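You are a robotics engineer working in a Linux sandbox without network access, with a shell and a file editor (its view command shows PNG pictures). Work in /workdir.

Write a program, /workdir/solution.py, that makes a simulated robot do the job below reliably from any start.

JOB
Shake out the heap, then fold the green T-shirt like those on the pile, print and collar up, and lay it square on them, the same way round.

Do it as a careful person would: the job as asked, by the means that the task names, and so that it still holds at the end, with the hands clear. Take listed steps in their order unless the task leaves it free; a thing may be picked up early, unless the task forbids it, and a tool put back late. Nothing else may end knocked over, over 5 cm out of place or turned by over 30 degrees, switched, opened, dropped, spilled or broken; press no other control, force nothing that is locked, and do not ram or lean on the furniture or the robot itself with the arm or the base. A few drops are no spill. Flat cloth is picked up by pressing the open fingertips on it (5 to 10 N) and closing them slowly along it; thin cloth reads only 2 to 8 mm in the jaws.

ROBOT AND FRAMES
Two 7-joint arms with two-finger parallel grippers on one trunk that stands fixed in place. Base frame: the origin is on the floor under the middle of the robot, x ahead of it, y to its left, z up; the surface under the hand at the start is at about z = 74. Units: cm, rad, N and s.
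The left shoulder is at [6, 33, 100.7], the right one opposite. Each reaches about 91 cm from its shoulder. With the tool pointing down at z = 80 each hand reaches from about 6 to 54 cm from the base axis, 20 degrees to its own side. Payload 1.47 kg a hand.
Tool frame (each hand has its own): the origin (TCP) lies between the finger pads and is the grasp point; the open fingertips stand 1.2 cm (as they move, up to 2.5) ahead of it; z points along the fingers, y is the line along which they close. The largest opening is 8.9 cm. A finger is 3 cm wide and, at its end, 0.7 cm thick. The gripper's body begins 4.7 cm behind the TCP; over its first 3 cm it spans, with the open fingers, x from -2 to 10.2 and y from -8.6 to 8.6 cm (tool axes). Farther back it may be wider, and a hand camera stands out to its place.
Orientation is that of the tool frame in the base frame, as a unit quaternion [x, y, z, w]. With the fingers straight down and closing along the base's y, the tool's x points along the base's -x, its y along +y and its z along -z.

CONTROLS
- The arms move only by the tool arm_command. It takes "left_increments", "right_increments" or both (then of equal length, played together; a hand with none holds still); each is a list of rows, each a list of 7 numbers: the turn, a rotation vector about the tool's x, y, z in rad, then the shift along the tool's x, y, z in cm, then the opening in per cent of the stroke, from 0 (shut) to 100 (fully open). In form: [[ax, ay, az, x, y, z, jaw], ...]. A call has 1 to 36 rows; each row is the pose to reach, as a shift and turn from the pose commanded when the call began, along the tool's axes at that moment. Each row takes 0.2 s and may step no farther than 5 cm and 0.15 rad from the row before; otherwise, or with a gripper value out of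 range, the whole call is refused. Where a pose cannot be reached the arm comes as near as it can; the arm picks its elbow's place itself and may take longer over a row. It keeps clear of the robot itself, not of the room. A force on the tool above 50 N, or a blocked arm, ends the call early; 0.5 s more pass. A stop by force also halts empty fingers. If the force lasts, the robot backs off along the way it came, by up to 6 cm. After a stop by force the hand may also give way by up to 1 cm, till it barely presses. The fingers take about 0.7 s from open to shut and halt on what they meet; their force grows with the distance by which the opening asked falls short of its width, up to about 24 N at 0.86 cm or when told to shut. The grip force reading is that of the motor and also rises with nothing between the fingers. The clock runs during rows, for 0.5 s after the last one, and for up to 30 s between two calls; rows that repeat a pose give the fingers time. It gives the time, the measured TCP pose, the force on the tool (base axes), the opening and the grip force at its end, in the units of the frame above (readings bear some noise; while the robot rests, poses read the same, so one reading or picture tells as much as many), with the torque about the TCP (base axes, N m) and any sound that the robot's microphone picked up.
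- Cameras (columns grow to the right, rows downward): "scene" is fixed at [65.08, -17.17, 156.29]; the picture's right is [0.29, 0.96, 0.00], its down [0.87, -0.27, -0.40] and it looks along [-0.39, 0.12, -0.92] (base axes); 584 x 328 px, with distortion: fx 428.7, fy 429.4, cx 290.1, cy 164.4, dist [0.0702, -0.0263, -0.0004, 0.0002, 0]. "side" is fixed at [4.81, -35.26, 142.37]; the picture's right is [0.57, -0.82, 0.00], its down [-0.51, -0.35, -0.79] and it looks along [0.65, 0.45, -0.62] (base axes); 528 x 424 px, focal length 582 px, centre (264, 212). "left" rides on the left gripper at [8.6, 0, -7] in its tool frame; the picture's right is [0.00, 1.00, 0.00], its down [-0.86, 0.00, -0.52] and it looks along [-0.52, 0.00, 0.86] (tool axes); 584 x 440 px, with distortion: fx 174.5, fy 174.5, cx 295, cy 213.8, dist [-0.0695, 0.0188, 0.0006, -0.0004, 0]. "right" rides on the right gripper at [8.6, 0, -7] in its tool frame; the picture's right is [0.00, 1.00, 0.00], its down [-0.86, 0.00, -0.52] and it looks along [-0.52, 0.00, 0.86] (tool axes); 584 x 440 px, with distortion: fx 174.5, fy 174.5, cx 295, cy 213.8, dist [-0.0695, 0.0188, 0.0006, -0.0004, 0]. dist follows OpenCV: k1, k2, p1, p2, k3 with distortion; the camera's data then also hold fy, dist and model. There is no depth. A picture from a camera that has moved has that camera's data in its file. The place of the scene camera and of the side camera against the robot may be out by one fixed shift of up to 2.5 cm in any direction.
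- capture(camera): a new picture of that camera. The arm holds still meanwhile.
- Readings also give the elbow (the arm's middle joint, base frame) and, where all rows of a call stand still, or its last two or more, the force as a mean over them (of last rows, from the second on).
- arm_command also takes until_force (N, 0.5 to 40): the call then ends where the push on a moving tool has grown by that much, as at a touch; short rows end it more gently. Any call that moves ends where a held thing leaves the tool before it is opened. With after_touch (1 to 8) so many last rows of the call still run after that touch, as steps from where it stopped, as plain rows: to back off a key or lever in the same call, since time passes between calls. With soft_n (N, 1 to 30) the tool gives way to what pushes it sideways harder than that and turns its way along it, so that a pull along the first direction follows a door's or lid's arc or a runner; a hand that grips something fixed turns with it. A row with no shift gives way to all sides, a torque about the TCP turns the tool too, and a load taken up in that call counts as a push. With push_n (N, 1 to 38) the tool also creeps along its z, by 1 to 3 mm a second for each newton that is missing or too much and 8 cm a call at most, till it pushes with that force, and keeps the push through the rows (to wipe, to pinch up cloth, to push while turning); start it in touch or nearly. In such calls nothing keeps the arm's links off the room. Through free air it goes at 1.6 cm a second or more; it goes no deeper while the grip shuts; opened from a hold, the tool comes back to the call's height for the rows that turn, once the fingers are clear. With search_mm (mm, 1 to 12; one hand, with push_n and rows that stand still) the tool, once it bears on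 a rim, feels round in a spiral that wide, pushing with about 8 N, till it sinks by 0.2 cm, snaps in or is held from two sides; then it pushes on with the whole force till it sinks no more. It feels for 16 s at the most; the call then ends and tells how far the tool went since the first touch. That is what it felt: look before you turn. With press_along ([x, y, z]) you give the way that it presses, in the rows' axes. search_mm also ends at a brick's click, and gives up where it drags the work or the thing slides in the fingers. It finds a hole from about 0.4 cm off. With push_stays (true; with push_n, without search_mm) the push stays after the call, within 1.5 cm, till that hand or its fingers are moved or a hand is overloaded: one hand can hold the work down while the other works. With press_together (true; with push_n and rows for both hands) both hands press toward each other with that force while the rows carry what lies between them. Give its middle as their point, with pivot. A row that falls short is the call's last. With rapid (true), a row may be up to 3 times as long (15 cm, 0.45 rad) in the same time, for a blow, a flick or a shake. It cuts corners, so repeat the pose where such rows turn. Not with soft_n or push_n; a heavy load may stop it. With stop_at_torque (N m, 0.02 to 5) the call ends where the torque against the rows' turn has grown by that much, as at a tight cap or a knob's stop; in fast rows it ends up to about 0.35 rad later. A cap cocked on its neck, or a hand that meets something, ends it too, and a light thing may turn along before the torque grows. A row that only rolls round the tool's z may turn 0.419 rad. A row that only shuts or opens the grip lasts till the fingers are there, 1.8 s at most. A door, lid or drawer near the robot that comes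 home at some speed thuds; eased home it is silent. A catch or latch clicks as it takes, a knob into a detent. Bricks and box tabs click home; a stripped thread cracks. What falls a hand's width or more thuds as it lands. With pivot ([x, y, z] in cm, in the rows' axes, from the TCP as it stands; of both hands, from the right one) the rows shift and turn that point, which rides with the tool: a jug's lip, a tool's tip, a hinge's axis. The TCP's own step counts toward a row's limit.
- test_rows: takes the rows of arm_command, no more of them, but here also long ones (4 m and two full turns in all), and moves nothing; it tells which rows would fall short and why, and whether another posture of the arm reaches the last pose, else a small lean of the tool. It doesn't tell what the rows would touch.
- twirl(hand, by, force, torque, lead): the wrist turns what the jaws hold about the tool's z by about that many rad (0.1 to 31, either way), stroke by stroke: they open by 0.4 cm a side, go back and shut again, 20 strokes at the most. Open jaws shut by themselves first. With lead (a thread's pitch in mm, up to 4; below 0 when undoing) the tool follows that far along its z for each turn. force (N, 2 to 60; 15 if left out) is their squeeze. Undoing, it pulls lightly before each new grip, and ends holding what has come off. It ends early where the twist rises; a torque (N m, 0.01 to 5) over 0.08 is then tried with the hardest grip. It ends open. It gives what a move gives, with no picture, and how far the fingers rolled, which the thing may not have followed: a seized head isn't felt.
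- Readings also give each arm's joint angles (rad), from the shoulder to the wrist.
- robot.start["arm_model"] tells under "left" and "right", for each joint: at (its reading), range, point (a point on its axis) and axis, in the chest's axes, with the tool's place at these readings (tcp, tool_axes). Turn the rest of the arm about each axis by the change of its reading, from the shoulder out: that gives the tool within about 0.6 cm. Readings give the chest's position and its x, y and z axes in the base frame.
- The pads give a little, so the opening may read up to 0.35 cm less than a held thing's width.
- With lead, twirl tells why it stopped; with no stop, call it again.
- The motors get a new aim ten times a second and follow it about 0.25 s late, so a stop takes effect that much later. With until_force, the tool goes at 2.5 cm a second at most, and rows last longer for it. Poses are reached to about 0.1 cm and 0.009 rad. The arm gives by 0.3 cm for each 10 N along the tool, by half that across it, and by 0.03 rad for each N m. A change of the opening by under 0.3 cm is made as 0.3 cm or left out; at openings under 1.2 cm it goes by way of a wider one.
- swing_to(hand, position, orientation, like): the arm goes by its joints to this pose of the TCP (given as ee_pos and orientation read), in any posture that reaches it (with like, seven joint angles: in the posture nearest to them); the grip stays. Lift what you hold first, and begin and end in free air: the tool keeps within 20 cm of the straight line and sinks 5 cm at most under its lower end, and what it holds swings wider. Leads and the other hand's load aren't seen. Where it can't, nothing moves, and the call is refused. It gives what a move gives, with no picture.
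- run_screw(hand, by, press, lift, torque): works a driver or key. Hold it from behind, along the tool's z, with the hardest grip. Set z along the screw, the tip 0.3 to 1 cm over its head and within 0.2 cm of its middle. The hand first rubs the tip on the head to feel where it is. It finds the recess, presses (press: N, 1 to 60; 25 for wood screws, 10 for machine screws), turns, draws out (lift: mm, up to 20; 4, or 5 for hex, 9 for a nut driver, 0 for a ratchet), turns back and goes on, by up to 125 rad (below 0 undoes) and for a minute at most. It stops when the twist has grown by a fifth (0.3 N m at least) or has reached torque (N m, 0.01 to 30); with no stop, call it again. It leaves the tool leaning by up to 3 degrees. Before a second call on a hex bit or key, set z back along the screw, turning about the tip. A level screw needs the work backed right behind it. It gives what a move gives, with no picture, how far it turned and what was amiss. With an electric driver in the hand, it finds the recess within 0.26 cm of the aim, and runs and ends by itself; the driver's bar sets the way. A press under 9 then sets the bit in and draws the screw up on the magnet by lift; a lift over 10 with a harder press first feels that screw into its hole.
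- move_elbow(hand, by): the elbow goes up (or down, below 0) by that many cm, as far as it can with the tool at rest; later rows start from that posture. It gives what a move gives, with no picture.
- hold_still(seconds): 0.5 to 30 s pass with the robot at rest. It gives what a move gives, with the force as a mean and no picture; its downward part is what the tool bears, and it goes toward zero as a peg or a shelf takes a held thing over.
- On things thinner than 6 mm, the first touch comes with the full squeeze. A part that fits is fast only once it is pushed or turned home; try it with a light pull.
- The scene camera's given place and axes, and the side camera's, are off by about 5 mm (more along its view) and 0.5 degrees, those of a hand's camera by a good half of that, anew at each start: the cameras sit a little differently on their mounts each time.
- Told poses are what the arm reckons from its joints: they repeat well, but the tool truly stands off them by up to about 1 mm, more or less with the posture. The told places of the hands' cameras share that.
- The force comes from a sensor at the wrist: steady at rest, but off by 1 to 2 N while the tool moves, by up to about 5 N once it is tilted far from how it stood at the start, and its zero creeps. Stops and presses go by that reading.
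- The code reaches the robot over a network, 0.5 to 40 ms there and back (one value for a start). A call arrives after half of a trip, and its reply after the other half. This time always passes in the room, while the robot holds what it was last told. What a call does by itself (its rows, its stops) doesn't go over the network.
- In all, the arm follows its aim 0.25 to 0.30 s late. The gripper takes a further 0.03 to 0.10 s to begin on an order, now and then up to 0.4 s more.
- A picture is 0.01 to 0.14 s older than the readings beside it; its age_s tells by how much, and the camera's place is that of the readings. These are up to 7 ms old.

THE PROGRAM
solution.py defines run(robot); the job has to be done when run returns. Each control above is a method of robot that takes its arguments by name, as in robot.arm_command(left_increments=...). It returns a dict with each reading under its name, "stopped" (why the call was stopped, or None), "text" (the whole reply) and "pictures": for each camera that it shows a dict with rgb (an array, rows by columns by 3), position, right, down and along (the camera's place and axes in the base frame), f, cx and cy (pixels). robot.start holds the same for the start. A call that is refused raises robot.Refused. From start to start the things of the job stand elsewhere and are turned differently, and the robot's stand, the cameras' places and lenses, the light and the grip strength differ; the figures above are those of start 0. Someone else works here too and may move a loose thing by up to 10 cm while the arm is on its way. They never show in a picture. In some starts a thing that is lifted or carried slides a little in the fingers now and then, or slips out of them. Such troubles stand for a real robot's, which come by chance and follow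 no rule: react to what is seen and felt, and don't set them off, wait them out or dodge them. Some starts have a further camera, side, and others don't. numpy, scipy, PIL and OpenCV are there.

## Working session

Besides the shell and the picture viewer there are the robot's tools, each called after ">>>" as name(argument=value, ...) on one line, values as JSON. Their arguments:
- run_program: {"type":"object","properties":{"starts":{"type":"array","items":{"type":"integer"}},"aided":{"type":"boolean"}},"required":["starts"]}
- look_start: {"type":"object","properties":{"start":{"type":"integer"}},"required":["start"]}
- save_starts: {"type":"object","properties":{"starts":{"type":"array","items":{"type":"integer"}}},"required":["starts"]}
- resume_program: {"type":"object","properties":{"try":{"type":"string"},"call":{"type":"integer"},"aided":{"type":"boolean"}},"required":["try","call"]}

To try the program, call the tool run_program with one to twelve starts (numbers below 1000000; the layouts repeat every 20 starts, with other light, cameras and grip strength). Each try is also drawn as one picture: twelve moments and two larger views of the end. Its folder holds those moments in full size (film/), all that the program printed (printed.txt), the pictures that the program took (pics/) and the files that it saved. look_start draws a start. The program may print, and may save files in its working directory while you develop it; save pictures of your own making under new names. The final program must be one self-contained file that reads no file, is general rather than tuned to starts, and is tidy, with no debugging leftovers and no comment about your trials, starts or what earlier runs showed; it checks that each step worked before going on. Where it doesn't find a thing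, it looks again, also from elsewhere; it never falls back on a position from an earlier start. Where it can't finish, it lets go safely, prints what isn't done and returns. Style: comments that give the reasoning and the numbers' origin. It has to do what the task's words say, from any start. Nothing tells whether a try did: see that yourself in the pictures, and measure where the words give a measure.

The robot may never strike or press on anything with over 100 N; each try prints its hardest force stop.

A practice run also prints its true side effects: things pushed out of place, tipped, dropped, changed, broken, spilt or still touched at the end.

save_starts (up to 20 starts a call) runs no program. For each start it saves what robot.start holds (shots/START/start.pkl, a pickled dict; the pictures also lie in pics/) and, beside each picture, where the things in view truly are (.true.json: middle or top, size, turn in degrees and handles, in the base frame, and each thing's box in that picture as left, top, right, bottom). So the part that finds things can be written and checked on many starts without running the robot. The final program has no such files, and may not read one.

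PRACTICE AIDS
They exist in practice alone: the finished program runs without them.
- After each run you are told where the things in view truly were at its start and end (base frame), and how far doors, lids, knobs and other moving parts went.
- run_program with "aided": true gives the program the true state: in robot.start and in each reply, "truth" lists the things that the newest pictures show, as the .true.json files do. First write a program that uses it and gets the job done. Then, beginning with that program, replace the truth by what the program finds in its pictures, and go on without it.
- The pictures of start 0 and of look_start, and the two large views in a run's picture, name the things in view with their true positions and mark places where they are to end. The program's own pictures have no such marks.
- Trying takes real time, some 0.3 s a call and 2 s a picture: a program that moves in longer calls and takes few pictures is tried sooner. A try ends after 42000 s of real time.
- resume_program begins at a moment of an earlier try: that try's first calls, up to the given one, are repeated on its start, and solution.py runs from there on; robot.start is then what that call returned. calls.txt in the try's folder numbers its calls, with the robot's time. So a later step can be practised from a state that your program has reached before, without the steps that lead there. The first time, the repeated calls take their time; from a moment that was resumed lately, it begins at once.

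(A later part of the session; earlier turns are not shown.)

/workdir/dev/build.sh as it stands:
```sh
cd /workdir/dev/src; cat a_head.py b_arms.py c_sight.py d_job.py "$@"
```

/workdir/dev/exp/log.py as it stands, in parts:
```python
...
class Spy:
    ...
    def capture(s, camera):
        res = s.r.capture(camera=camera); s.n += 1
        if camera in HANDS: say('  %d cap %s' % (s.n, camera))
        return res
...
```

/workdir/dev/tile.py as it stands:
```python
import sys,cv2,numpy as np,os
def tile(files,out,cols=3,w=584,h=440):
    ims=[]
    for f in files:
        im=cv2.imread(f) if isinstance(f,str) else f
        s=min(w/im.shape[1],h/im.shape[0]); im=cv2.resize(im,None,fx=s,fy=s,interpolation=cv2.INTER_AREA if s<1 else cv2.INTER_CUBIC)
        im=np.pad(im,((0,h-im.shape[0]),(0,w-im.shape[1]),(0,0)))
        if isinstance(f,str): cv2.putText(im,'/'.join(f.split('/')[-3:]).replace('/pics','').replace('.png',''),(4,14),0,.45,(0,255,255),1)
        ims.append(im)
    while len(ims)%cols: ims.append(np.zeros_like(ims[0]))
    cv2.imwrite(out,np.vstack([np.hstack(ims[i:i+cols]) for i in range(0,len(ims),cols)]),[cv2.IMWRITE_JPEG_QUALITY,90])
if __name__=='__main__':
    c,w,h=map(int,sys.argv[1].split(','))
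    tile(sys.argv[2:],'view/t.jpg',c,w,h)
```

View /workdir/view/t.jpg

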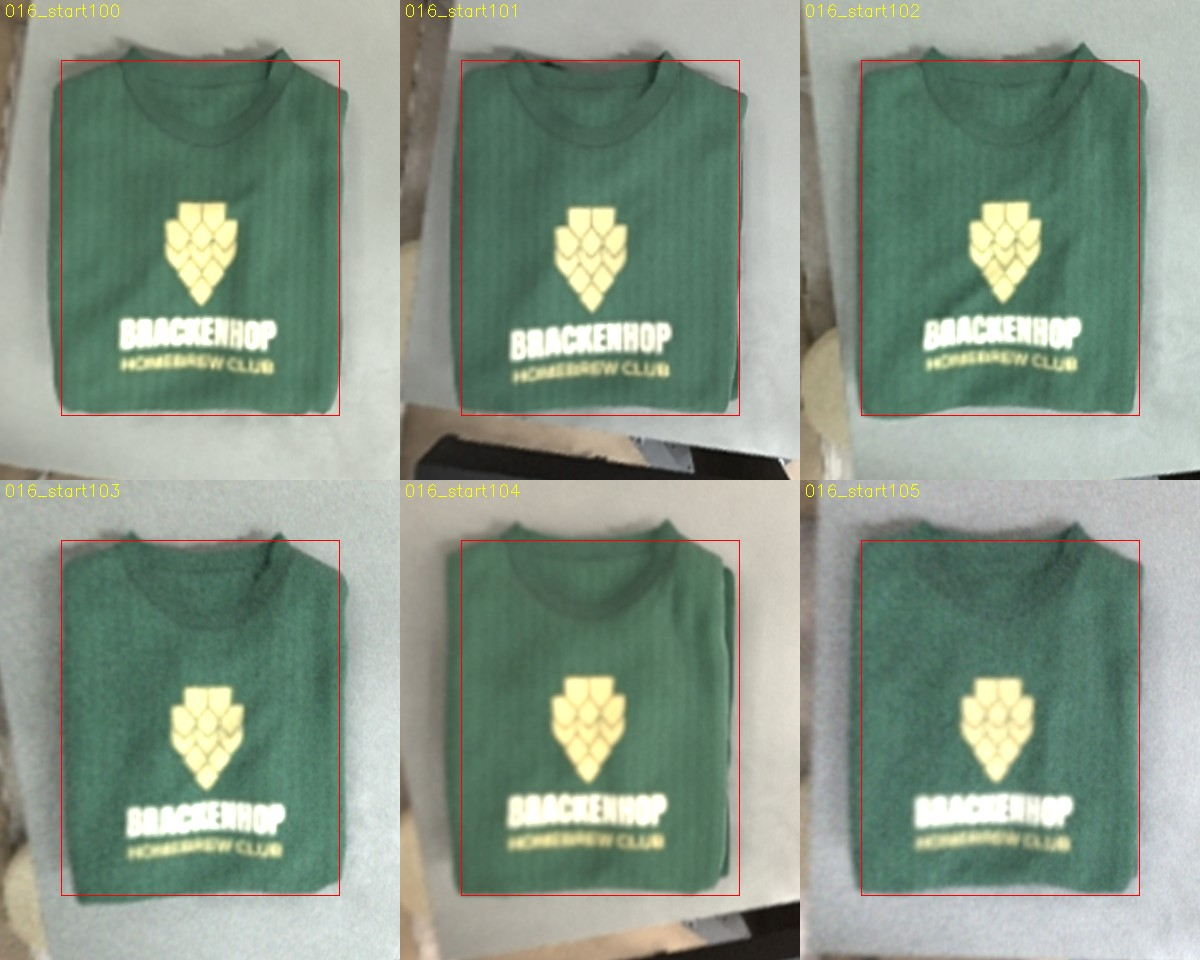

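View /workdir/runs/016_start100/film.png

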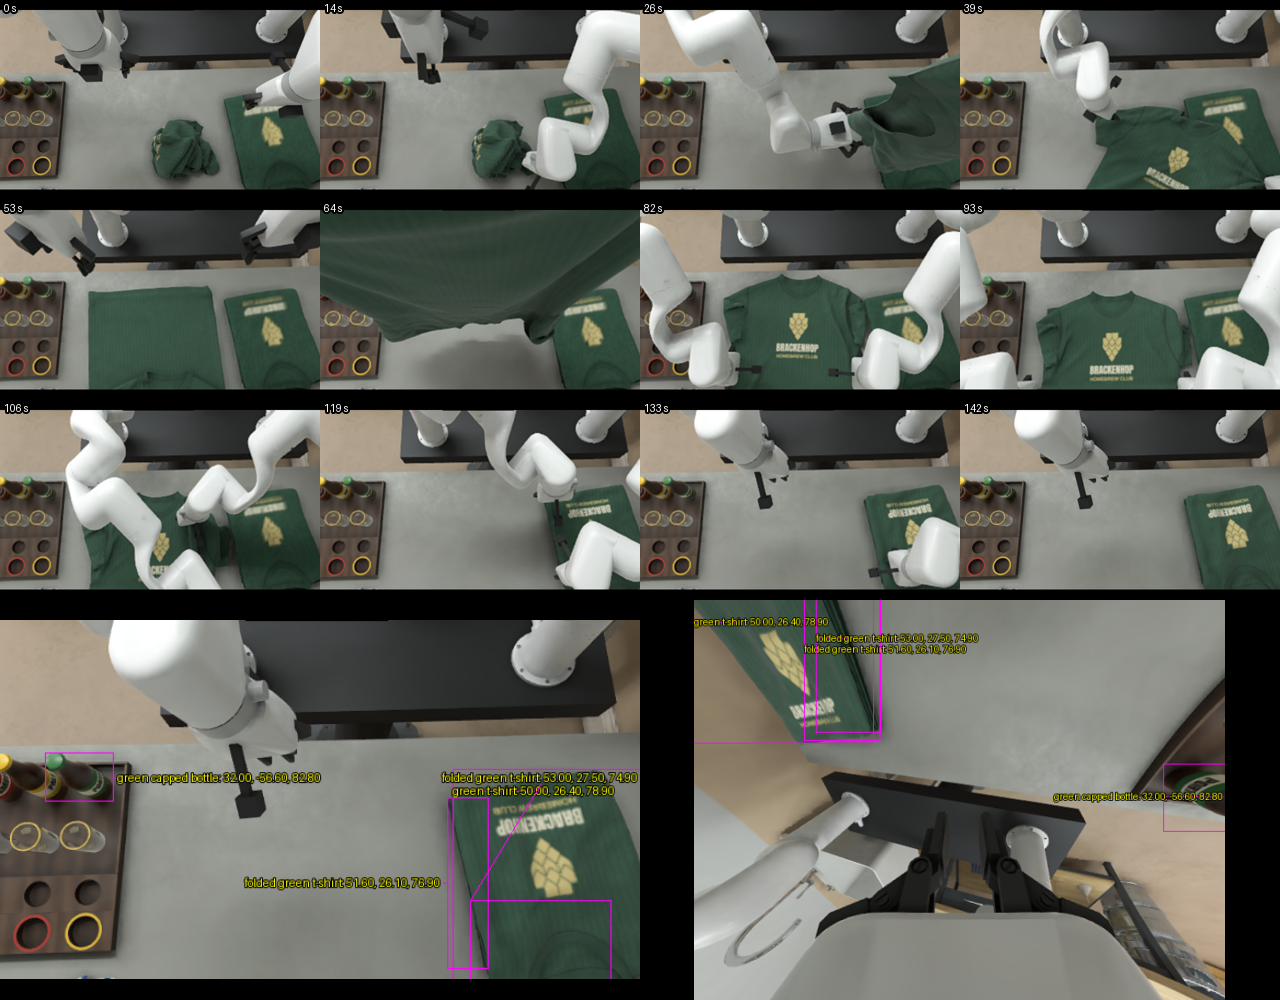

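>>> run_program(starts=[106,107,108,109,110,111], aided=false)

```text
start 106: the program ran to its end; ended at 153 s after 102 calls; force stops 0; side effects: none; picture: runs/017_start106/film.png
truly, at the start (base frame, cm): green t-shirt middle [54.6, -7.7, 78.4], its own corners (two of the hem, then the upper outer ends) [[64.0, -6.9, 74.4], [53.6, -9.6, 74.2], [62.7, 4.8, 75.2], [61.5, -13.7, 74.1]], the middle of its top edge [43.7, -4.6, 74.5], 12% lying open; folded green t-shirt middle [47.9, 25.8, 76.9], turned -85.0 degrees; folded green t-shirt middle [49.4, 26.8, 74.9], turned -88.0 degrees; green capped bottle middle [32.0, -56.6, 82.8], turned -90.0 degrees; tasting glass middle [42.5, -56.6, 78.3], turned -90.0 degrees
truly, at the end (base frame, cm): green t-shirt middle [45.7, 26.7, 79.0], its own corners (two of the hem, then the upper outer ends) [[56.7, 26.5, 78.1], [57.3, 22.9, 78.4], [52.1, 32.2, 79.2], [49.4, 23.0, 78.0]], the middle of its top edge [64.3, 29.1, 78.1], 29% lying open; folded green t-shirt middle [47.9, 25.8, 76.9], turned -85.0 degrees; folded green t-shirt middle [49.4, 26.8, 74.9], turned -88.0 degrees; green capped bottle middle [32.0, -56.6, 82.8], turned -90.0 degrees
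The shirt is folded and lies on the pile.

start 107: the program ran to its end; ended at 141 s after 93 calls; force stops 0; side effects: none; picture: runs/017_start107/film.png
truly, at the start (base frame, cm): green t-shirt middle [53.0, -3.2, 78.4], its own corners (two of the hem, then the upper outer ends) [[43.6, -4.1, 74.4], [54.0, -1.4, 74.2], [44.9, -15.8, 75.2], [46.1, 2.7, 74.1]], the middle of its top edge [63.9, -6.4, 74.5], 12% lying open; folded green t-shirt middle [50.3, 31.0, 76.9], turned -91.0 degrees; folded green t-shirt middle [52.0, 31.2, 74.9], turned -94.0 degrees
truly, at the end (base frame, cm): green t-shirt middle [48.0, 31.7, 78.9], its own corners (two of the hem, then the upper outer ends) [[60.7, 33.5, 78.1], [58.9, 23.2, 79.4], [55.2, 36.5, 78.8], [52.8, 27.1, 78.0]], the middle of its top edge [66.7, 30.9, 78.1], 30% lying open; folded green t-shirt middle [50.3, 31.0, 76.9], turned -91.0 degrees; folded green t-shirt middle [52.0, 31.2, 74.9], turned -94.0 degrees; green capped bottle middle [32.0, -56.6, 82.8], turned -90.0 degrees
The shirt is folded and lies on the pile.

start 108: the program ran to its end; ended at 144 s after 93 calls; force stops 0; side effects: none; picture: runs/017_start108/film.png
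truly, at the start (base frame, cm): green t-shirt middle [53.0, -3.2, 78.4], its own corners (two of the hem, then the upper outer ends) [[43.6, -4.0, 74.4], [54.0, -1.4, 74.2], [45.0, -15.8, 75.2], [46.1, 2.7, 74.1]], the middle of its top edge [63.9, -6.4, 74.5], 12% lying open; folded green t-shirt middle [45.5, 24.8, 76.9], turned -78.0 degrees; folded green t-shirt middle [46.8, 26.1, 74.9], turned -80.0 degrees; green capped bottle middle [32.0, -56.6, 82.8], turned -90.0 degrees
truly, at the end (base frame, cm): green t-shirt middle [43.6, 25.5, 79.1], its own corners (two of the hem, then the upper outer ends) [[55.2, 29.3, 78.1], [53.2, 22.0, 79.6], [50.5, 31.7, 79.5], [48.8, 22.1, 78.0]], the middle of its top edge [62.3, 30.4, 78.1], 30% lying open; folded green t-shirt middle [45.5, 24.8, 76.9], turned -78.0 degrees; folded green t-shirt middle [46.8, 26.1, 74.9], turned -80.0 degrees; green capped bottle middle [32.0, -56.6, 82.8], turned -90.0 degrees
The shirt is folded and lies on the pile.

start 109: the program ran to its end; ended at 143 s after 93 calls; force stops 0; side effects: none; picture: runs/017_start109/film.png
truly, at the start (base frame, cm): green t-shirt middle [54.6, -7.7, 78.4], its own corners (two of the hem, then the upper outer ends) [[64.0, -6.9, 74.4], [53.6, -9.6, 74.2], [62.7, 4.8, 75.2], [61.5, -13.7, 74.1]], the middle of its top edge [43.7, -4.6, 74.5], 12% lying open; folded green t-shirt middle [49.2, 26.7, 76.9], turned -98.0 degrees; folded green t-shirt middle [50.8, 26.7, 74.9], turned -101.0 degrees
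truly, at the end (base frame, cm): green t-shirt middle [47.1, 27.4, 78.9], its own corners (two of the hem, then the upper outer ends) [[60.4, 27.5, 78.1], [59.3, 19.2, 78.2], [54.3, 31.6, 78.8], [51.3, 21.5, 78.0]], the middle of its top edge [65.4, 24.2, 78.1], 30% lying open; folded green t-shirt middle [49.2, 26.7, 76.9], turned -98.0 degrees; folded green t-shirt middle [50.8, 26.7, 74.9], turned -101.0 degrees; green capped bottle middle [32.0, -56.6, 82.8], turned -90.0 degrees
The shirt is folded and lies on the pile.

start 110: the program ran to its end; ended at 142 s after 95 calls; force stops 0; side effects: none; picture: runs/017_start110/film.png
truly, at the start (base frame, cm): green t-shirt middle [54.6, -7.7, 78.4], its own corners (two of the hem, then the upper outer ends) [[64.0, -6.9, 74.4], [53.6, -9.6, 74.2], [62.7, 4.8, 75.2], [61.5, -13.7, 74.1]], the middle of its top edge [43.7, -4.6, 74.5], 12% lying open; folded green t-shirt middle [48.3, 27.7, 76.9], turned -96.0 degrees; folded green t-shirt middle [49.9, 27.5, 74.9], turned -99.0 degrees; green capped bottle middle [32.0, -56.6, 82.8], turned -90.0 degrees; tasting glass middle [42.5, -56.6, 78.3], turned -90.0 degrees
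truly, at the end (base frame, cm): green t-shirt middle [45.9, 28.7, 79.1], its own corners (two of the hem, then the upper outer ends) [[56.6, 26.7, 78.1], [56.8, 21.0, 79.1], [54.4, 33.0, 79.9], [49.0, 25.1, 78.5]], the middle of its top edge [64.8, 27.0, 78.1], 29% lying open; folded green t-shirt middle [48.3, 27.7, 76.9], turned -96.0 degrees; folded green t-shirt middle [49.9, 27.5, 74.9], turned -99.0 degrees; green capped bottle middle [32.0, -56.6, 82.8], turned -90.0 degrees
The shirt is folded and lies on the pile.

start 111: the program ran to its end; ended at 141 s after 94 calls; force stops 0; side effects: none; picture: runs/017_start111/film.png
truly, at the start (base frame, cm): green t-shirt middle [54.6, -7.7, 78.4], its own corners (two of the hem, then the upper outer ends) [[64.0, -6.9, 74.4], [53.6, -9.6, 74.2], [62.7, 4.8, 75.2], [61.5, -13.7, 74.1]], the middle of its top edge [43.7, -4.6, 74.5], 12% lying open; tasting glass middle [42.5, -56.6, 78.3], turned -90.0 degrees; green capped bottle middle [32.0, -56.6, 82.8], turned -90.0 degrees; folded green t-shirt middle [46.7, 28.8, 76.9], turned -89.0 degrees; folded green t-shirt middle [48.4, 29.3, 74.9], turned -91.0 degrees; tasting glass middle [42.5, -65.0, 78.3], turned -90.0 degrees; yellow capped bottle middle [32.0, -65.0, 82.8], turned -90.0 degrees; tasting tray middle [44.5, -65.0, 75.1], turned -90.0 degrees
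truly, at the end (base frame, cm): green t-shirt middle [45.7, 29.2, 78.9], its own corners (two of the hem, then the upper outer ends) [[59.5, 30.9, 78.1], [57.9, 24.2, 79.1], [51.5, 34.8, 78.9], [51.5, 23.5, 78.0]], the middle of its top edge [64.2, 29.2, 78.1], 29% lying open; folded green t-shirt middle [46.7, 28.8, 76.9], turned -89.0 degrees; folded green t-shirt middle [48.4, 29.3, 74.9], turned -91.0 degrees; green capped bottle middle [32.0, -56.6, 82.8], turned -90.0 degrees
The shirt is folded and lies on the pile.
```

```bash
cd /workdir; cmp solution.py dev/old/final_016.py && echo same; python3 dev/last.py 017_start{106,107,108,109,110,111}
```

```text
same
017_start106 print down-1.9 left+0.9 turn+2.8 top -1.3 | fold -0.8 -0.5 +1.1 max+1.1 | L +1.0 +1.1 +0.8 max+1.3 | R -0.7 -0.9 -0.7 max-0.7
017_start107 print down-1.4 left+0.2 turn+0.5 top -0.7 | fold -0.2 -0.3 +0.1 max+0.1 | L +1.1 +1.1 +1.3 max+1.4 | R +0.1 -0.7 -0.8 max+0.1
017_start108 print down-2.8 left+1.1 turn+1.5 top -2.1 | fold -1.1 -1.0 -0.7 max-0.4 | L +0.8 +1.2 +1.5 max+1.6 | R -0.8 -1.1 -1.3 max-0.8
017_start109 print down-0.6 left+0.0 turn-0.5 top -0.4 | fold +0.4 +0.4 +0.7 max+0.7 | L +0.2 +0.5 +0.8 max+0.8 | R +0.7 -0.0 -0.0 max+0.8
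017_start110 print down-1.0 left+0.6 turn+1.0 top -0.2 | fold +0.3 +0.4 +1.6 max+1.6 | L +0.2 +0.7 +0.8 max+0.9 | R -0.8 -1.0 -0.9 max-0.7
017_start111 print down-1.9 left-0.2 turn-1.1 top -1.0 | fold -1.1 -1.3 -1.2 max-0.8 | L -0.5 -0.3 -0.0 max-0.0 | R +0.3 -0.0 +0.0 max+0.3
```

View /workdir/view/t.jpg

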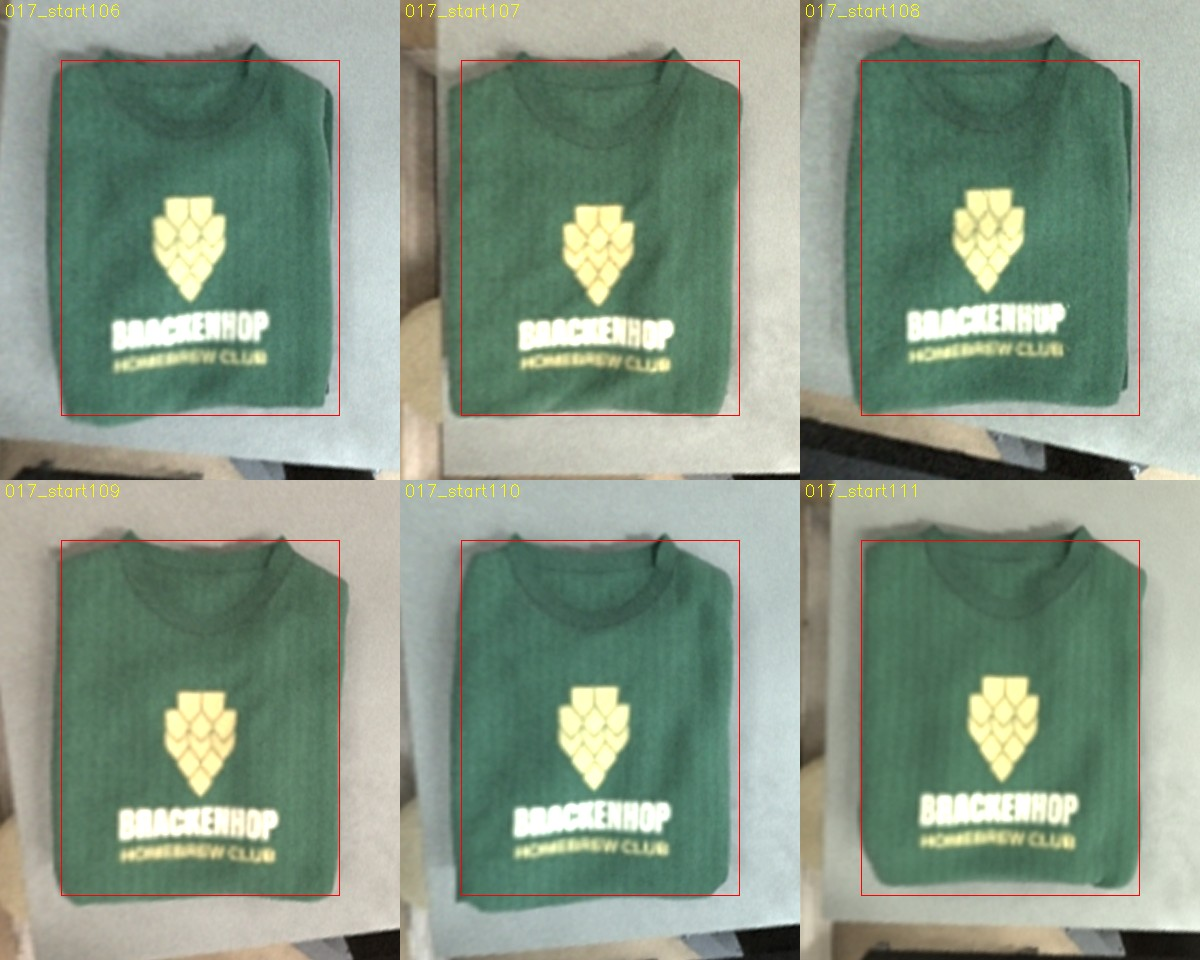

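```bash
cd /workdir; ls runs/017_start110 runs/017_start110/film; ls runs/017_start110/pics | tail -8; cat runs/017_start110/printed.txt; for f in $(ls runs/017_start110/pics/*.true.json 2>/dev/null | tail -1); do cat $f; done; ls runs/ | tail -20; ls runs/015_*/ | head -30
```

```text
runs/017_start110:
calls.txt
film
film.png
pics
printed.txt
solution.py

runs/017_start110/film:
00_0s.png
01_12s.png
02_23s.png
03_36s.png
04_48s.png
05_61s.png
06_78s.png
07_94s.png
08_107s.png
09_120s.png
10_134s.png
11_142s.png
085_left.json
085_left.png
086_right.json
086_right.png
091_left.json
091_left.png
117_left.json
117_left.png
The shirt is folded and lies on the pile.
014_start68
014_start77
015_start63
015_start64
015_start67
015_start70
015_start73
015_start79
016_start100
016_start101
016_start102
016_start103
016_start104
016_start105
017_start106
017_start107
017_start108
017_start109
017_start110
017_start111
runs/015_start63/:
calls.txt
film
film.png
log.txt
pics
printed.txt
solution.py

runs/015_start64/:
calls.txt
film
film.png
log.txt
pics
printed.txt
solution.py

runs/015_start67/:
calls.txt
film
film.png
log.txt
pics
printed.txt
solution.py

runs/015_start70/:
calls.txt
film
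```

```bash
cd /workdir; tail -25 runs/015_start70/log.txt | cut -c1-700; echo; cat shots/0/pics/*scene.true.json 2>/dev/null | head -c 2500 || ls shots
```

```text
      T[[[62.0 30.1 78.3] [56.2 19.9 79.2] [53.3 32.2 79.8] [50.2 23.7 78.8]] [64.7 26.2 78.1] 0.29 81.4]
PAT 11 -10.5 7 90 F3 0.29 81.4]
  187 go 7 t141.7 dt2.0 real47 l[56.2 37.8 80.9] F[0 1 3] w7.01
      T[[[62.0 30.1 78.3] [56.2 19.9 79.2] [53.3 32.3 79.6] [50.2 23.7 78.8]] [64.7 26.2 78.1] 0.29 81.4]
  190 go 1 t142.6 dt0.9 real69 l[56.1 37.5 85.5] F[0 0 0] w6.94
      T[[[62.0 30.1 78.2] [56.2 19.9 79.2] [53.3 32.2 79.7] [50.2 23.7 78.8]] [64.7 26.2 78.1] 0.29 81.3]
PAT 11 10.5 7 90 F3 0.29 81.3]
  194 go 7 t144.6 dt2.0 real133 l[36.0 40.6 81.5] F[-1 0 3] w3.04
      T[[[62.0 30.1 78.2] [56.2 19.9 79.2] [53.3 32.2 79.7] [50.2 23.7 78.8]] [64.7 26.2 78.1] 0.29 81.1]
  197 go 1 t145.5 dt0.9 real102 l[35.9 40.6 86.3] F[0 0 0] w3.04
      T[[[62.0 30.1 78.2] [56.2 19.9 79.2] [53.3 32.2 79.7] [50.2 23.7 78.8]] [64.7 26.2 78.1] 0.29 81.1]
PAT 31.5 11.5 3 90 F3 0.29 81.1]
  201 go 4 t146.9 dt1.4 real30 l[49.0 31.5 117.9] F[0 0 0] w8.90 r[45.1 -30.1 105.0] F[0 -1 2] w8.90
  202 go 6 t148.8 dt1.9 real5 r[45.4 -3.9 87.4] F[1 -3 5] w8.90
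INSPECT F(66.1 26.1 -5.8)
  203 cap right
  204 cap left
 T[[[62.0 30.1 78.2] [56.2 19.9 79.2] [53.3 32.2 79.7] [50.2 23.7 78.8]] [64.7 26.2 78.1] 0.29 81.1]
  206 go 7 t150.8 dt2.0 real4 r[45.1 -30.0 105.0] F[0 0 0] w8.90
> check_packet [] 
  207 go 1 t151.6 dt0.8 real2 l[48.9 31.4 118.0] F[0 0 0] w8.90
  208 cap left
< find_print F(66.6 25.9 -5.2) match 0.93
 T[[[62.0 30.1 78.2] [56.2 19.9 79.2] [53.3 32.2 79.7] [50.2 23.7 78.8]] [64.7 26.2 78.1] 0.29 81.1]
 T[[[62.0 30.1 78.2] [56.2 19.9 79.2] [53.3 32.2 79.7] [50.2 23.7 78.8]] [64.7 26.2 78.1] 0.29 81.1]

{"time_s": 0.0, "things": [{"name": "green t-shirt", "centre": [54.6, -7.7, 78.4], "corners": [[43.7, -0.6, 75.0], [48.3, -15.3, 80.1], [63.7, -14.8, 74.3], [61.2, 6.8, 74.7]], "top_z": 88.4, "own_corners": [[64.0, -6.9, 74.4], [53.6, -9.6, 74.2], [62.7, 4.8, 75.2], [61.5, -13.7, 74.1]], "lies_open": 0.12, "neck": [43.7, -4.6, 74.5], "box": [268, 215, 406, 329]}, {"name": "folded green t-shirt", "centre": [51.6, 26.1, 76.9], "size": [28.6, 37.2, 2.0], "yaw": -82.0, "tilt": 0, "foot_top_z": [76.0, 77.9], "box": [374, 114, 589, 318]}, {"name": "folded green t-shirt", "centre": [53.0, 27.5, 74.9], "size": [28.6, 37.2, 2.0], "yaw": -84.0, "tilt": 0, "foot_top_z": [73.6, 76.2], "box": [415, 234, 589, 321]}, {"name": "green capped bottle", "centre": [32.0, -56.6, 82.8], "size": [4.9, 4.9, 16.4], "yaw": -90.0, "tilt": 0, "foot_top_z": [74.6, 91.0], "box": [-8, 211, 56, 257]}, {"name": "tasting glass", "centre": [42.5, -56.6, 78.3], "size": [5.0, 4.8, 7.4], "yaw": -90.0, "tilt": 0, "foot_top_z": [74.6, 82.0], "box": [9, 277, 59, 309]}]}
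```

```bash
cd /workdir; cat exp/log.py; ls runs/015_start70/pics | tail -5; ls dev/*.py; grep -l corners dev/*.py
```

```text
214_left.png
215_scene.json
215_scene.png
216_side.json
216_side.png
dev/arm.py
dev/cloth.py
dev/ed.py
dev/endv.py
dev/endv2.py
dev/explib.py
dev/geo.py
dev/hang.py
dev/ink.py
dev/jit.py
dev/kin.py
dev/kin2.py
dev/last.py
dev/lays.py
dev/lays2.py
dev/lays3.py
dev/m1.py
dev/m2.py
dev/m3.py
dev/mock.py
dev/mock0.py
dev/montage.py
dev/mosaic.py
dev/orth.py
dev/pick.py
dev/render.py
dev/scenery.py
dev/sidev.py
dev/stages.py
dev/t1.py
dev/t2.py
dev/tile.py
dev/trail.py
dev/explib.py
dev/mock.py
dev/mock0.pycat: exp/log.py: No such file or directory
```

```bash
cd /workdir; ls dev/exp; cat dev/exp/log.py; cat dev/exp/r15.py 2>/dev/null | head -60; cat dev/build.sh; grep -n corners dev/explib.py
```

```text
inject.py
j1.py
k1.py
lib.py
log.py
r10.py
r11.py
r12.py
r13.py
r14.py
r15.py
run008.py


# ---- development wrapper
import time, traceback
LANES = {3772:0,4377:1,3796:2,3780:3,3839:4,3756:5,3692:6,3748:7,4297:8,4559:9,3777:10,3693:11,4502:13,4540:14,4570:15,3741:16,4198:17,3721:18,3776:19}
def say(*a):
    with open('log.txt', 'a') as f: print(*a, file=f)
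def short(v):
    if isinstance(v, Frame): return 'F(%.1f %.1f %.1f)' % (*v.origin, v.facing)
    if isinstance(v, (Plan, Picture)): return type(v).__name__
    if isinstance(v, dict): return '{' + ' '.join('%s:%s' % (k, short(x)) for k, x in v.items()) + '}'
    if isinstance(v, (list, tuple, np.ndarray)): return '[' + ' '.join(short(x) for x in v) + ']'
    if isinstance(v, (float, np.floating)): return '%.2f' % v if abs(v) < 1.5 else '%.1f' % v
    return str(v)
def traced(cls, *names):
    for name in names:
        if not hasattr(cls, name): continue
        def wrap(f, name=name):
            def g(self, *a, **k):
                if cls is Job: say('>', name, short(a), short(k) if k else '')
                r = f(self, *a, **k)
                if r is not None or cls is not Job: say('<', name, short(r), ('match %.2f' % self.match) if name == 'find_print' else '')
                return r
            return g
        setattr(cls, name, wrap(getattr(cls, name)))
traced(Job, *[n for n in vars(Job) if n[0] != '_' and n not in ('picture', 'look', 'survey', 'middle_line', 'pinch_tip', 'off_pile', 'track_pile', 'read_diagonal')])
traced(Plan, 'find_print', 'shift_in', 'edge')
class Spy:
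    def __init__(s, r):
        s.r, s.start, s.Refused, s.n, s.t, s.film = r, r.start, r.Refused, 0, r.start.get('t', 0), True
        s.cams = [c for c in ('scene', 'side') if c in r.start['pictures']] or ['scene']
    def truth(s, res):
        out = ''
        for t in res.get('truth') or []:
            if t['name'] == 'green t-shirt': out += ' T' + short([t.get('own_corners'), t.get('neck'), t.get('lies_open'), t.get('top_z')])
        return out
    def capture(s, camera):
        res = s.r.capture(camera=camera); s.n += 1
        if camera in HANDS: say('  %d cap %s' % (s.n, camera))
        return res
    def swing_to(s, **k):
        res = s.r.swing_to(**k); s.n += 1; s.t = res['t']; say('  %d swing' % s.n, k['hand'], short(res[k['hand'] + '_joint angles'])); return res
    def arm_command(s, **k):
        t0 = time.time(); res = s.r.arm_command(**k); s.n += 1
        hands = [h for h in HANDS if h + '_increments' in k]; n = len(k[hands[0] + '_increments'])
        say('  %d go %d%s t%.1f dt%.1f real%.0f' % (s.n, n, ' push' if 'push_n' in k else '', res['t'], res['t'] - s.t, time.time() - t0),
            *['%s%s F%s w%.2f%s' % (h[0], short(res[h + '_ee_pos']), short([int(round(f)) for f in res[h + '_ft_force']]), res[h + '_grip_width'],
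              ' q' + short(res[h + '_joint angles']) if abs(res[h + '_joint angles'][2]) > .9 or max(abs(q) for q in res[h + '_joint angles'][4::2]) > 2.9 else '') for h in hands])
        s.t = res['t']
        for line in res['text'].split('\n'):
            if res['stopped'] and 'stop' in line or any(w in line for w in ('reach', 'sound', 'heard', 'left the tool', 'slip')): say('     !!', line[:300])
        if s.film and any(res[h + '_grip_width'] < 4.5 for h in HANDS):
            for c in s.cams: got = s.capture(c)
            if s.truth(got): say('    ', s.truth(got))
        return res
def lane(robot, table):
    n = LANES.get(int(round(robot.start['left_ee_pos'][0] * 100)))
    say('lane', n, table.get(n)); globals().update(table.get(n, {}))
    return n
def guarded(robot, body):
    spy = Spy(robot); job = Job(spy); t0 = time.time()
    try:
        body(job); print('end ok')
    except Exception as e:
        say(traceback.format_exc()); print('FAILED', repr(e)[:200])
        try:
            job.arms.release(HANDS); job.look()
        except Exception: say(traceback.format_exc())
    for c in spy.cams: say(spy.truth(spy.capture(c)))
    print('sim %.0f real %.0f' % (spy.t, time.time() - t0))
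def inspect(job, first=True):
    A, pile = job.arms, job.pile
    if first: job.look()
    ahead = np.r_[way(pile.facing + 90) * np.sin(np.radians(75)), -np.cos(np.radians(75))]
    A.move({'left': at(pile.point(PILE_MIDDLE, 0) + [8, 3], 112, 25, (0, 0)), 'right': at((45, -30), 105, -170)})
    A.move({'right': at(pile.point(PILE_MIDDLE, -32), 87, pile.facing + 90 - 360, way(pile.facing + 90) * 75)})
    say('INSPECT'); job.picture('right'); plan = Plan([job.picture('left')], PILE_TOP + 2); f = plan.find_print(pile)
    if f: say('RESULT', short(pile.measure(f.point(PILE_MIDDLE, 0))), short(f.facing - pile.facing))
    say(job.robot.truth(job.robot.capture('scene')))
    A.move({'right': at((45, -30), 105, -170, (0, 0))})
def pat(job, places, jaw=7, depth=2.2):
    A, pile = job.arms, job.pile
    for down, left in places:
        aim = pinch_aim('left', pile.point(down, left), pile.facing + 90, PILE_TOP + depth, jaw)
        A.move({'left': aim + np.eye(7)[2] * 8}, {'left': aim, 'step': 3}, {'left': at(), 'rows': 2})
        A.move({'left': aim + np.eye(7)[2] * 8}); say(job.robot.truth(job.robot.capture('scene')))
final_run = run
def side_look(job):
    A, pile = job.arms, job.pile
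    A.move({'left': at(pile.point(PILE_LENGTH / 2, 3.5), 118, pile.facing + 90, (0, 0), OPEN), 'right': at((45, -30), 105, -170, jaw=OPEN)})
    A.move({'right': at(pile.point(PILE_LENGTH / 2, -32), 87.5, pile.facing + 90 - 360, way(pile.facing + 90) * 75)})
    say('INSPECT', short(pile)); job.picture('right'); job.picture('left')
    say(job.robot.truth(job.robot.capture('scene')))
    A.move({'right': at((45, -30), 105, -170, (0, 0))})
def spied(robot):
    spy = Spy(robot); t0 = time.time()
    try: final_run(spy)
    except Exception as e: say(traceback.format_exc()); print('CRASH', repr(e)[:200])
    for c in spy.cams: say(spy.truth(spy.capture(c)))
    print('sim %.0f real %.0f' % (spy.t, time.time() - t0))
def after(name, f):
    old = getattr(Job, name)
    def g(self, *a, **k):
        r = old(self, *a, **k); f(self); return r
    setattr(Job, name, g)
_init = Trouble.__init__
def _say(self, *a): say('TROUBLE', *a); _init(self, *a)
Trouble.__init__ = _say
def pat_flat(self):
    say('PAT0', self.robot.truth(self.robot.capture('scene'))[-10:])
    for down, left, opening, turn in PATS:
        place, yaw = self.pile.point(down, left), self.pile.facing + turn
        above, pressed = ({'left': pinch_aim('left', place, yaw, PACKET_PRESSED + height, opening)} for height in (5, 0))
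        self.arms.move(above, dict(pressed, step=3), dict(pressed, rows=2)); force = self.arms.last['left_ft_force'][2]
        self.arms.move(above)
        say('PAT', down, left, opening, turn, 'F%.0f' % force, self.robot.truth(self.robot.capture('scene'))[-10:])
def run(robot):
    rest = [(31.5, -11, 3, 90), (11, -10.5, 7, 90), (11, 10.5, 7, 90)]
    a = dict(PATS=[(31.5, 11.5, 3, 90), (27, 11.5, 3, 90), (31.5, 7, 3, 90)] + rest + [(31.5, 11.5, 3, 90)])
    b = dict(PATS=[(32, 11.5, 1.3, 90), (29, 11.5, 1.3, 90), (32, 8, 1.3, 90)] + rest + [(32, 12.5, 1.3, 90)])
    c = dict(PATS=[(32, 10, 4, 180), (28.5, 10, 4, 180), (32, 4, 4, 180)] + rest + [(31.5, 11.5, 3, 90)])
    lane(robot, {13: a, 19: a, 4: b, 3: b, 7: c, 10: c})
    Job.pat_flat = pat_flat; after('pat_flat', side_look); cap(230)
    spied(robot)
cd /workdir/dev/src; cat a_head.py b_arms.py c_sight.py d_job.py "$@"
49:        t=s.truth; s.log('cap',cs,t and {k:t[k] for k in ('centre','own_corners','neck','lies_open','top_z')}); return r
```

```bash
cd /workdir; cat > dev/exp/r18.py <<'EOF'


# ---- development wrapper: the unchanged job, then the true state
import json
final_run = run
def run(robot):
    final_run(robot)
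    out = {}
    for camera in ('left', 'scene'):
        out[camera] = [t for t in robot.capture(camera=camera).get('truth') or [] if 't-shirt' in t['name']]
    json.dump(out, open('end.json', 'w'))
    print('corners', [t.get('corners') for t in out['left'] if t['name'] == 'green t-shirt'])
EOF
bash dev/build.sh ../exp/r18.py > solution.py; python3 -c "import solution; print('ok')"; diff solution.py dev/old/final_016.py
```

```text
ok
1090,1101d1089
< 
< 
< # ---- development wrapper: the unchanged job, then the true state
< import json
< final_run = run
< def run(robot):
<     final_run(robot)
<     out = {}
<     for camera in ('left', 'scene'):
<         out[camera] = [t for t in robot.capture(camera=camera).get('truth') or [] if 't-shirt' in t['name']]
<     json.dump(out, open('end.json', 'w'))
<     print('corners', [t.get('corners') for t in out['left'] if t['name'] == 'green t-shirt'])
```

>>> run_program(starts=[112,113,114,115,116,117,118,119], aided=true)

```text
start 112: the program ran to its end; ended at 147 s after 96 calls; force stops 0; side effects: none; picture: runs/018_start112/film.png
truly, at the start (base frame, cm): green t-shirt middle [54.6, -7.7, 78.4], its own corners (two of the hem, then the upper outer ends) [[64.0, -6.9, 74.4], [53.6, -9.6, 74.2], [62.7, 4.8, 75.2], [61.5, -13.7, 74.1]], the middle of its top edge [43.7, -4.6, 74.5], 12% lying open; folded green t-shirt middle [49.5, 25.5, 76.9], turned -90.0 degrees; folded green t-shirt middle [51.2, 25.8, 74.9], turned -93.0 degrees
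truly, at the end (base frame, cm): green t-shirt middle [46.8, 26.3, 79.0], its own corners (two of the hem, then the upper outer ends) [[58.9, 26.7, 78.1], [56.4, 21.1, 79.4], [53.3, 31.5, 78.9], [51.0, 22.5, 78.6]], the middle of its top edge [65.8, 26.2, 78.1], 30% lying open; folded green t-shirt middle [49.5, 25.5, 76.9], turned -90.0 degrees; folded green t-shirt middle [51.2, 25.8, 74.9], turned -93.0 degrees; green capped bottle middle [32.0, -56.6, 82.8], turned -90.0 degrees
The shirt is folded and lies on the pile.
corners [[[30.3, 38.5, 79.6], [30.9, 13.0, 79.3], [63.9, 12.8, 78.3], [63.8, 40.2, 79.3]]]

start 113: the program ran to its end; ended at 146 s after 97 calls; force stops 0; side effects: none; picture: runs/018_start113/film.png
truly, at the start (base frame, cm): green t-shirt middle [54.6, -7.7, 78.4], its own corners (two of the hem, then the upper outer ends) [[64.0, -6.9, 74.4], [53.6, -9.6, 74.2], [62.7, 4.8, 75.2], [61.5, -13.7, 74.1]], the middle of its top edge [43.7, -4.6, 74.5], 12% lying open; folded green t-shirt middle [52.5, 24.3, 76.9], turned -95.0 degrees; folded green t-shirt middle [54.2, 24.0, 74.9], turned -97.0 degrees; green capped bottle middle [32.0, -56.6, 82.8], turned -90.0 degrees; tasting glass middle [42.5, -56.6, 78.3], turned -90.0 degrees
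truly, at the end (base frame, cm): green t-shirt middle [51.0, 25.9, 79.1], its own corners (two of the hem, then the upper outer ends) [[64.2, 26.6, 78.1], [61.0, 22.1, 78.9], [57.7, 30.1, 79.4], [54.6, 21.6, 78.2]], the middle of its top edge [69.2, 24.5, 78.1], 29% lying open; folded green t-shirt middle [52.5, 24.3, 76.9], turned -95.0 degrees; folded green t-shirt middle [54.2, 24.0, 74.9], turned -97.0 degrees; green capped bottle middle [32.0, -56.6, 82.8], turned -90.0 degrees
The shirt is folded and lies on the pile.
corners [[[33.7, 13.8, 79.1], [66.2, 11.1, 78.2], [68.9, 37.4, 80.1], [35.5, 39.1, 79.4]]]

start 114: the program ran to its end; ended at 143 s after 95 calls; force stops 0; side effects: none; picture: runs/018_start114/film.png
truly, at the start (base frame, cm): green t-shirt middle [54.6, -7.7, 78.4], its own corners (two of the hem, then the upper outer ends) [[64.0, -6.9, 74.4], [53.6, -9.6, 74.2], [62.7, 4.8, 75.2], [61.5, -13.7, 74.1]], the middle of its top edge [43.7, -4.6, 74.5], 12% lying open; folded green t-shirt middle [52.4, 26.1, 76.9], turned -90.0 degrees; folded green t-shirt middle [54.1, 26.4, 74.9], turned -92.0 degrees
truly, at the end (base frame, cm): green t-shirt middle [50.7, 27.1, 79.1], its own corners (two of the hem, then the upper outer ends) [[63.5, 27.7, 78.1], [64.2, 20.6, 79.4], [57.0, 31.0, 79.0], [56.2, 22.4, 78.1]], the middle of its top edge [69.0, 27.7, 78.1], 29% lying open; folded green t-shirt middle [52.4, 26.0, 76.9], turned -90.0 degrees; folded green t-shirt middle [54.1, 26.4, 74.9], turned -92.0 degrees; green capped bottle middle [32.0, -56.6, 82.8], turned -90.0 degrees
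The shirt is folded and lies on the pile.
corners [[[33.9, 38.5, 79.8], [34.8, 13.8, 78.5], [67.0, 14.3, 78.0], [66.9, 41.7, 79.4]]]

start 115: the program ran to its end; ended at 147 s after 95 calls; force stops 0; side effects: none; picture: runs/018_start115/film.png
truly, at the start (base frame, cm): green t-shirt middle [54.6, -7.7, 78.4], its own corners (two of the hem, then the upper outer ends) [[64.0, -6.9, 74.4], [53.6, -9.6, 74.2], [62.7, 4.8, 75.2], [61.5, -13.7, 74.1]], the middle of its top edge [43.7, -4.6, 74.5], 12% lying open; folded green t-shirt middle [47.2, 28.3, 76.9], turned -89.0 degrees; folded green t-shirt middle [48.9, 28.8, 74.9], turned -92.0 degrees; green capped bottle middle [32.0, -56.6, 82.8], turned -90.0 degrees; tasting glass middle [42.5, -56.6, 78.3], turned -90.0 degrees
truly, at the end (base frame, cm): green t-shirt middle [45.0, 29.5, 79.0], its own corners (two of the hem, then the upper outer ends) [[56.0, 29.2, 78.1], [59.1, 24.0, 78.5], [52.3, 35.0, 79.4], [49.7, 25.1, 78.2]], the middle of its top edge [63.7, 30.2, 78.1], 29% lying open; folded green t-shirt middle [47.2, 28.3, 76.9], turned -89.0 degrees; folded green t-shirt middle [48.9, 28.8, 74.9], turned -92.0 degrees; green capped bottle middle [32.0, -56.6, 82.8], turned -90.0 degrees
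The shirt is folded and lies on the pile.
corners [[[28.3, 41.7, 80.2], [30.0, 15.8, 79.4], [61.8, 15.5, 78.3], [62.1, 43.0, 79.2]]]

start 116: the program ran to its end; ended at 137 s after 95 calls; force stops 0; side effects: none; picture: runs/018_start116/film.png
truly, at the start (base frame, cm): green t-shirt middle [54.6, -7.7, 78.4], its own corners (two of the hem, then the upper outer ends) [[64.0, -6.9, 74.4], [53.6, -9.6, 74.2], [62.7, 4.8, 75.2], [61.5, -13.7, 74.1]], the middle of its top edge [43.7, -4.6, 74.5], 12% lying open; folded green t-shirt middle [55.5, 24.8, 76.9], turned -78.0 degrees; folded green t-shirt middle [56.8, 26.1, 74.9], turned -81.0 degrees; green capped bottle middle [32.0, -56.6, 82.8], turned -90.0 degrees; tasting glass middle [42.5, -56.6, 78.3], turned -90.0 degrees
truly, at the end (base frame, cm): green t-shirt middle [53.8, 25.3, 79.1], its own corners (two of the hem, then the upper outer ends) [[68.2, 29.5, 78.1], [67.1, 25.3, 78.1], [58.1, 31.4, 79.5], [59.4, 22.2, 78.0]], the middle of its top edge [71.2, 29.2, 78.1], 29% lying open; folded green t-shirt middle [55.5, 24.8, 76.9], turned -78.0 degrees; folded green t-shirt middle [56.8, 26.1, 74.9], turned -81.0 degrees; green capped bottle middle [32.0, -56.6, 82.8], turned -90.0 degrees
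The shirt is folded and lies on the pile.
corners [[[36.3, 33.5, 79.2], [39.7, 9.4, 79.5], [72.2, 14.4, 78.8], [66.5, 42.5, 79.1]]]

start 117: the program ran to its end; ended at 139 s after 95 calls; force stops 0; side effects: none; picture: runs/018_start117/film.png
truly, at the start (base frame, cm): green t-shirt middle [53.0, -3.2, 78.4], its own corners (two of the hem, then the upper outer ends) [[43.6, -4.0, 74.4], [54.0, -1.4, 74.2], [45.0, -15.8, 75.2], [46.1, 2.7, 74.1]], the middle of its top edge [63.9, -6.4, 74.5], 12% lying open; folded green t-shirt middle [46.6, 29.1, 76.9], turned -85.0 degrees; folded green t-shirt middle [48.1, 30.0, 74.9], turned -88.0 degrees; green capped bottle middle [32.0, -56.6, 82.8], turned -90.0 degrees; tasting glass middle [42.5, -56.6, 78.3], turned -90.0 degrees
truly, at the end (base frame, cm): green t-shirt middle [45.4, 30.0, 78.9], its own corners (two of the hem, then the upper outer ends) [[58.2, 33.2, 78.1], [56.7, 24.0, 79.3], [51.3, 36.7, 78.9], [50.4, 24.9, 78.1]], the middle of its top edge [64.2, 31.2, 78.1], 29% lying open; folded green t-shirt middle [46.6, 29.1, 76.9], turned -85.0 degrees; folded green t-shirt middle [48.1, 30.0, 74.9], turned -88.0 degrees; green capped bottle middle [32.0, -56.6, 82.8], turned -90.0 degrees
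The shirt is folded and lies on the pile.
corners [[[27.9, 41.7, 79.3], [30.6, 15.2, 79.6], [63.9, 17.5, 78.3], [61.0, 45.3, 79.7]]]

start 118: the program ran to its end; ended at 146 s after 97 calls; force stops 0; side effects: none; picture: runs/018_start118/film.png
truly, at the start (base frame, cm): green t-shirt middle [54.6, -7.7, 78.4], its own corners (two of the hem, then the upper outer ends) [[64.0, -6.9, 74.4], [53.6, -9.6, 74.2], [62.7, 4.8, 75.2], [61.5, -13.7, 74.1]], the middle of its top edge [43.7, -4.6, 74.5], 12% lying open; folded green t-shirt middle [50.6, 28.1, 76.9], turned -93.0 degrees; folded green t-shirt middle [52.3, 28.0, 74.9], turned -96.0 degrees; green capped bottle middle [32.0, -56.6, 82.8], turned -90.0 degrees; tasting glass middle [42.5, -56.6, 78.3], turned -90.0 degrees
truly, at the end (base frame, cm): green t-shirt middle [49.1, 29.6, 79.0], its own corners (two of the hem, then the upper outer ends) [[63.7, 31.9, 78.3], [62.1, 25.2, 78.0], [55.8, 34.5, 79.0], [52.7, 24.9, 78.0]], the middle of its top edge [67.3, 28.8, 78.1], 29% lying open; folded green t-shirt middle [50.6, 28.1, 76.9], turned -93.0 degrees; folded green t-shirt middle [52.3, 28.0, 74.9], turned -96.0 degrees; green capped bottle middle [32.0, -56.6, 82.8], turned -90.0 degrees
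The shirt is folded and lies on the pile.
corners [[[32.0, 17.3, 79.7], [63.7, 14.5, 78.3], [66.2, 42.8, 78.5], [33.4, 42.4, 79.5]]]

start 119: the program ran to its end; ended at 140 s after 95 calls; force stops 0; side effects: none; picture: runs/018_start119/film.png
truly, at the start (base frame, cm): green t-shirt middle [53.0, -3.2, 78.4], its own corners (two of the hem, then the upper outer ends) [[43.6, -4.0, 74.4], [54.0, -1.4, 74.2], [45.0, -15.8, 75.2], [46.1, 2.7, 74.1]], the middle of its top edge [63.9, -6.4, 74.5], 12% lying open; folded green t-shirt middle [52.9, 27.7, 76.9], turned -102.0 degrees; folded green t-shirt middle [54.5, 28.1, 74.9], turned -105.0 degrees; green capped bottle middle [32.0, -56.6, 82.8], turned -90.0 degrees
truly, at the end (base frame, cm): green t-shirt middle [50.8, 28.9, 79.0], its own corners (two of the hem, then the upper outer ends) [[63.9, 27.9, 78.1], [60.3, 21.0, 78.7], [58.1, 32.2, 78.9], [54.7, 23.2, 78.0]], the middle of its top edge [69.0, 24.5, 78.1], 30% lying open; folded green t-shirt middle [52.9, 27.7, 76.9], turned -102.0 degrees; folded green t-shirt middle [54.5, 28.1, 74.9], turned -105.0 degrees; green capped bottle middle [32.0, -56.6, 82.8], turned -90.0 degrees
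The shirt is folded and lies on the pile.
corners [[[32.1, 19.7, 78.6], [63.6, 10.6, 78.5], [70.6, 39.0, 79.8], [37.6, 44.4, 80.2]]]
```

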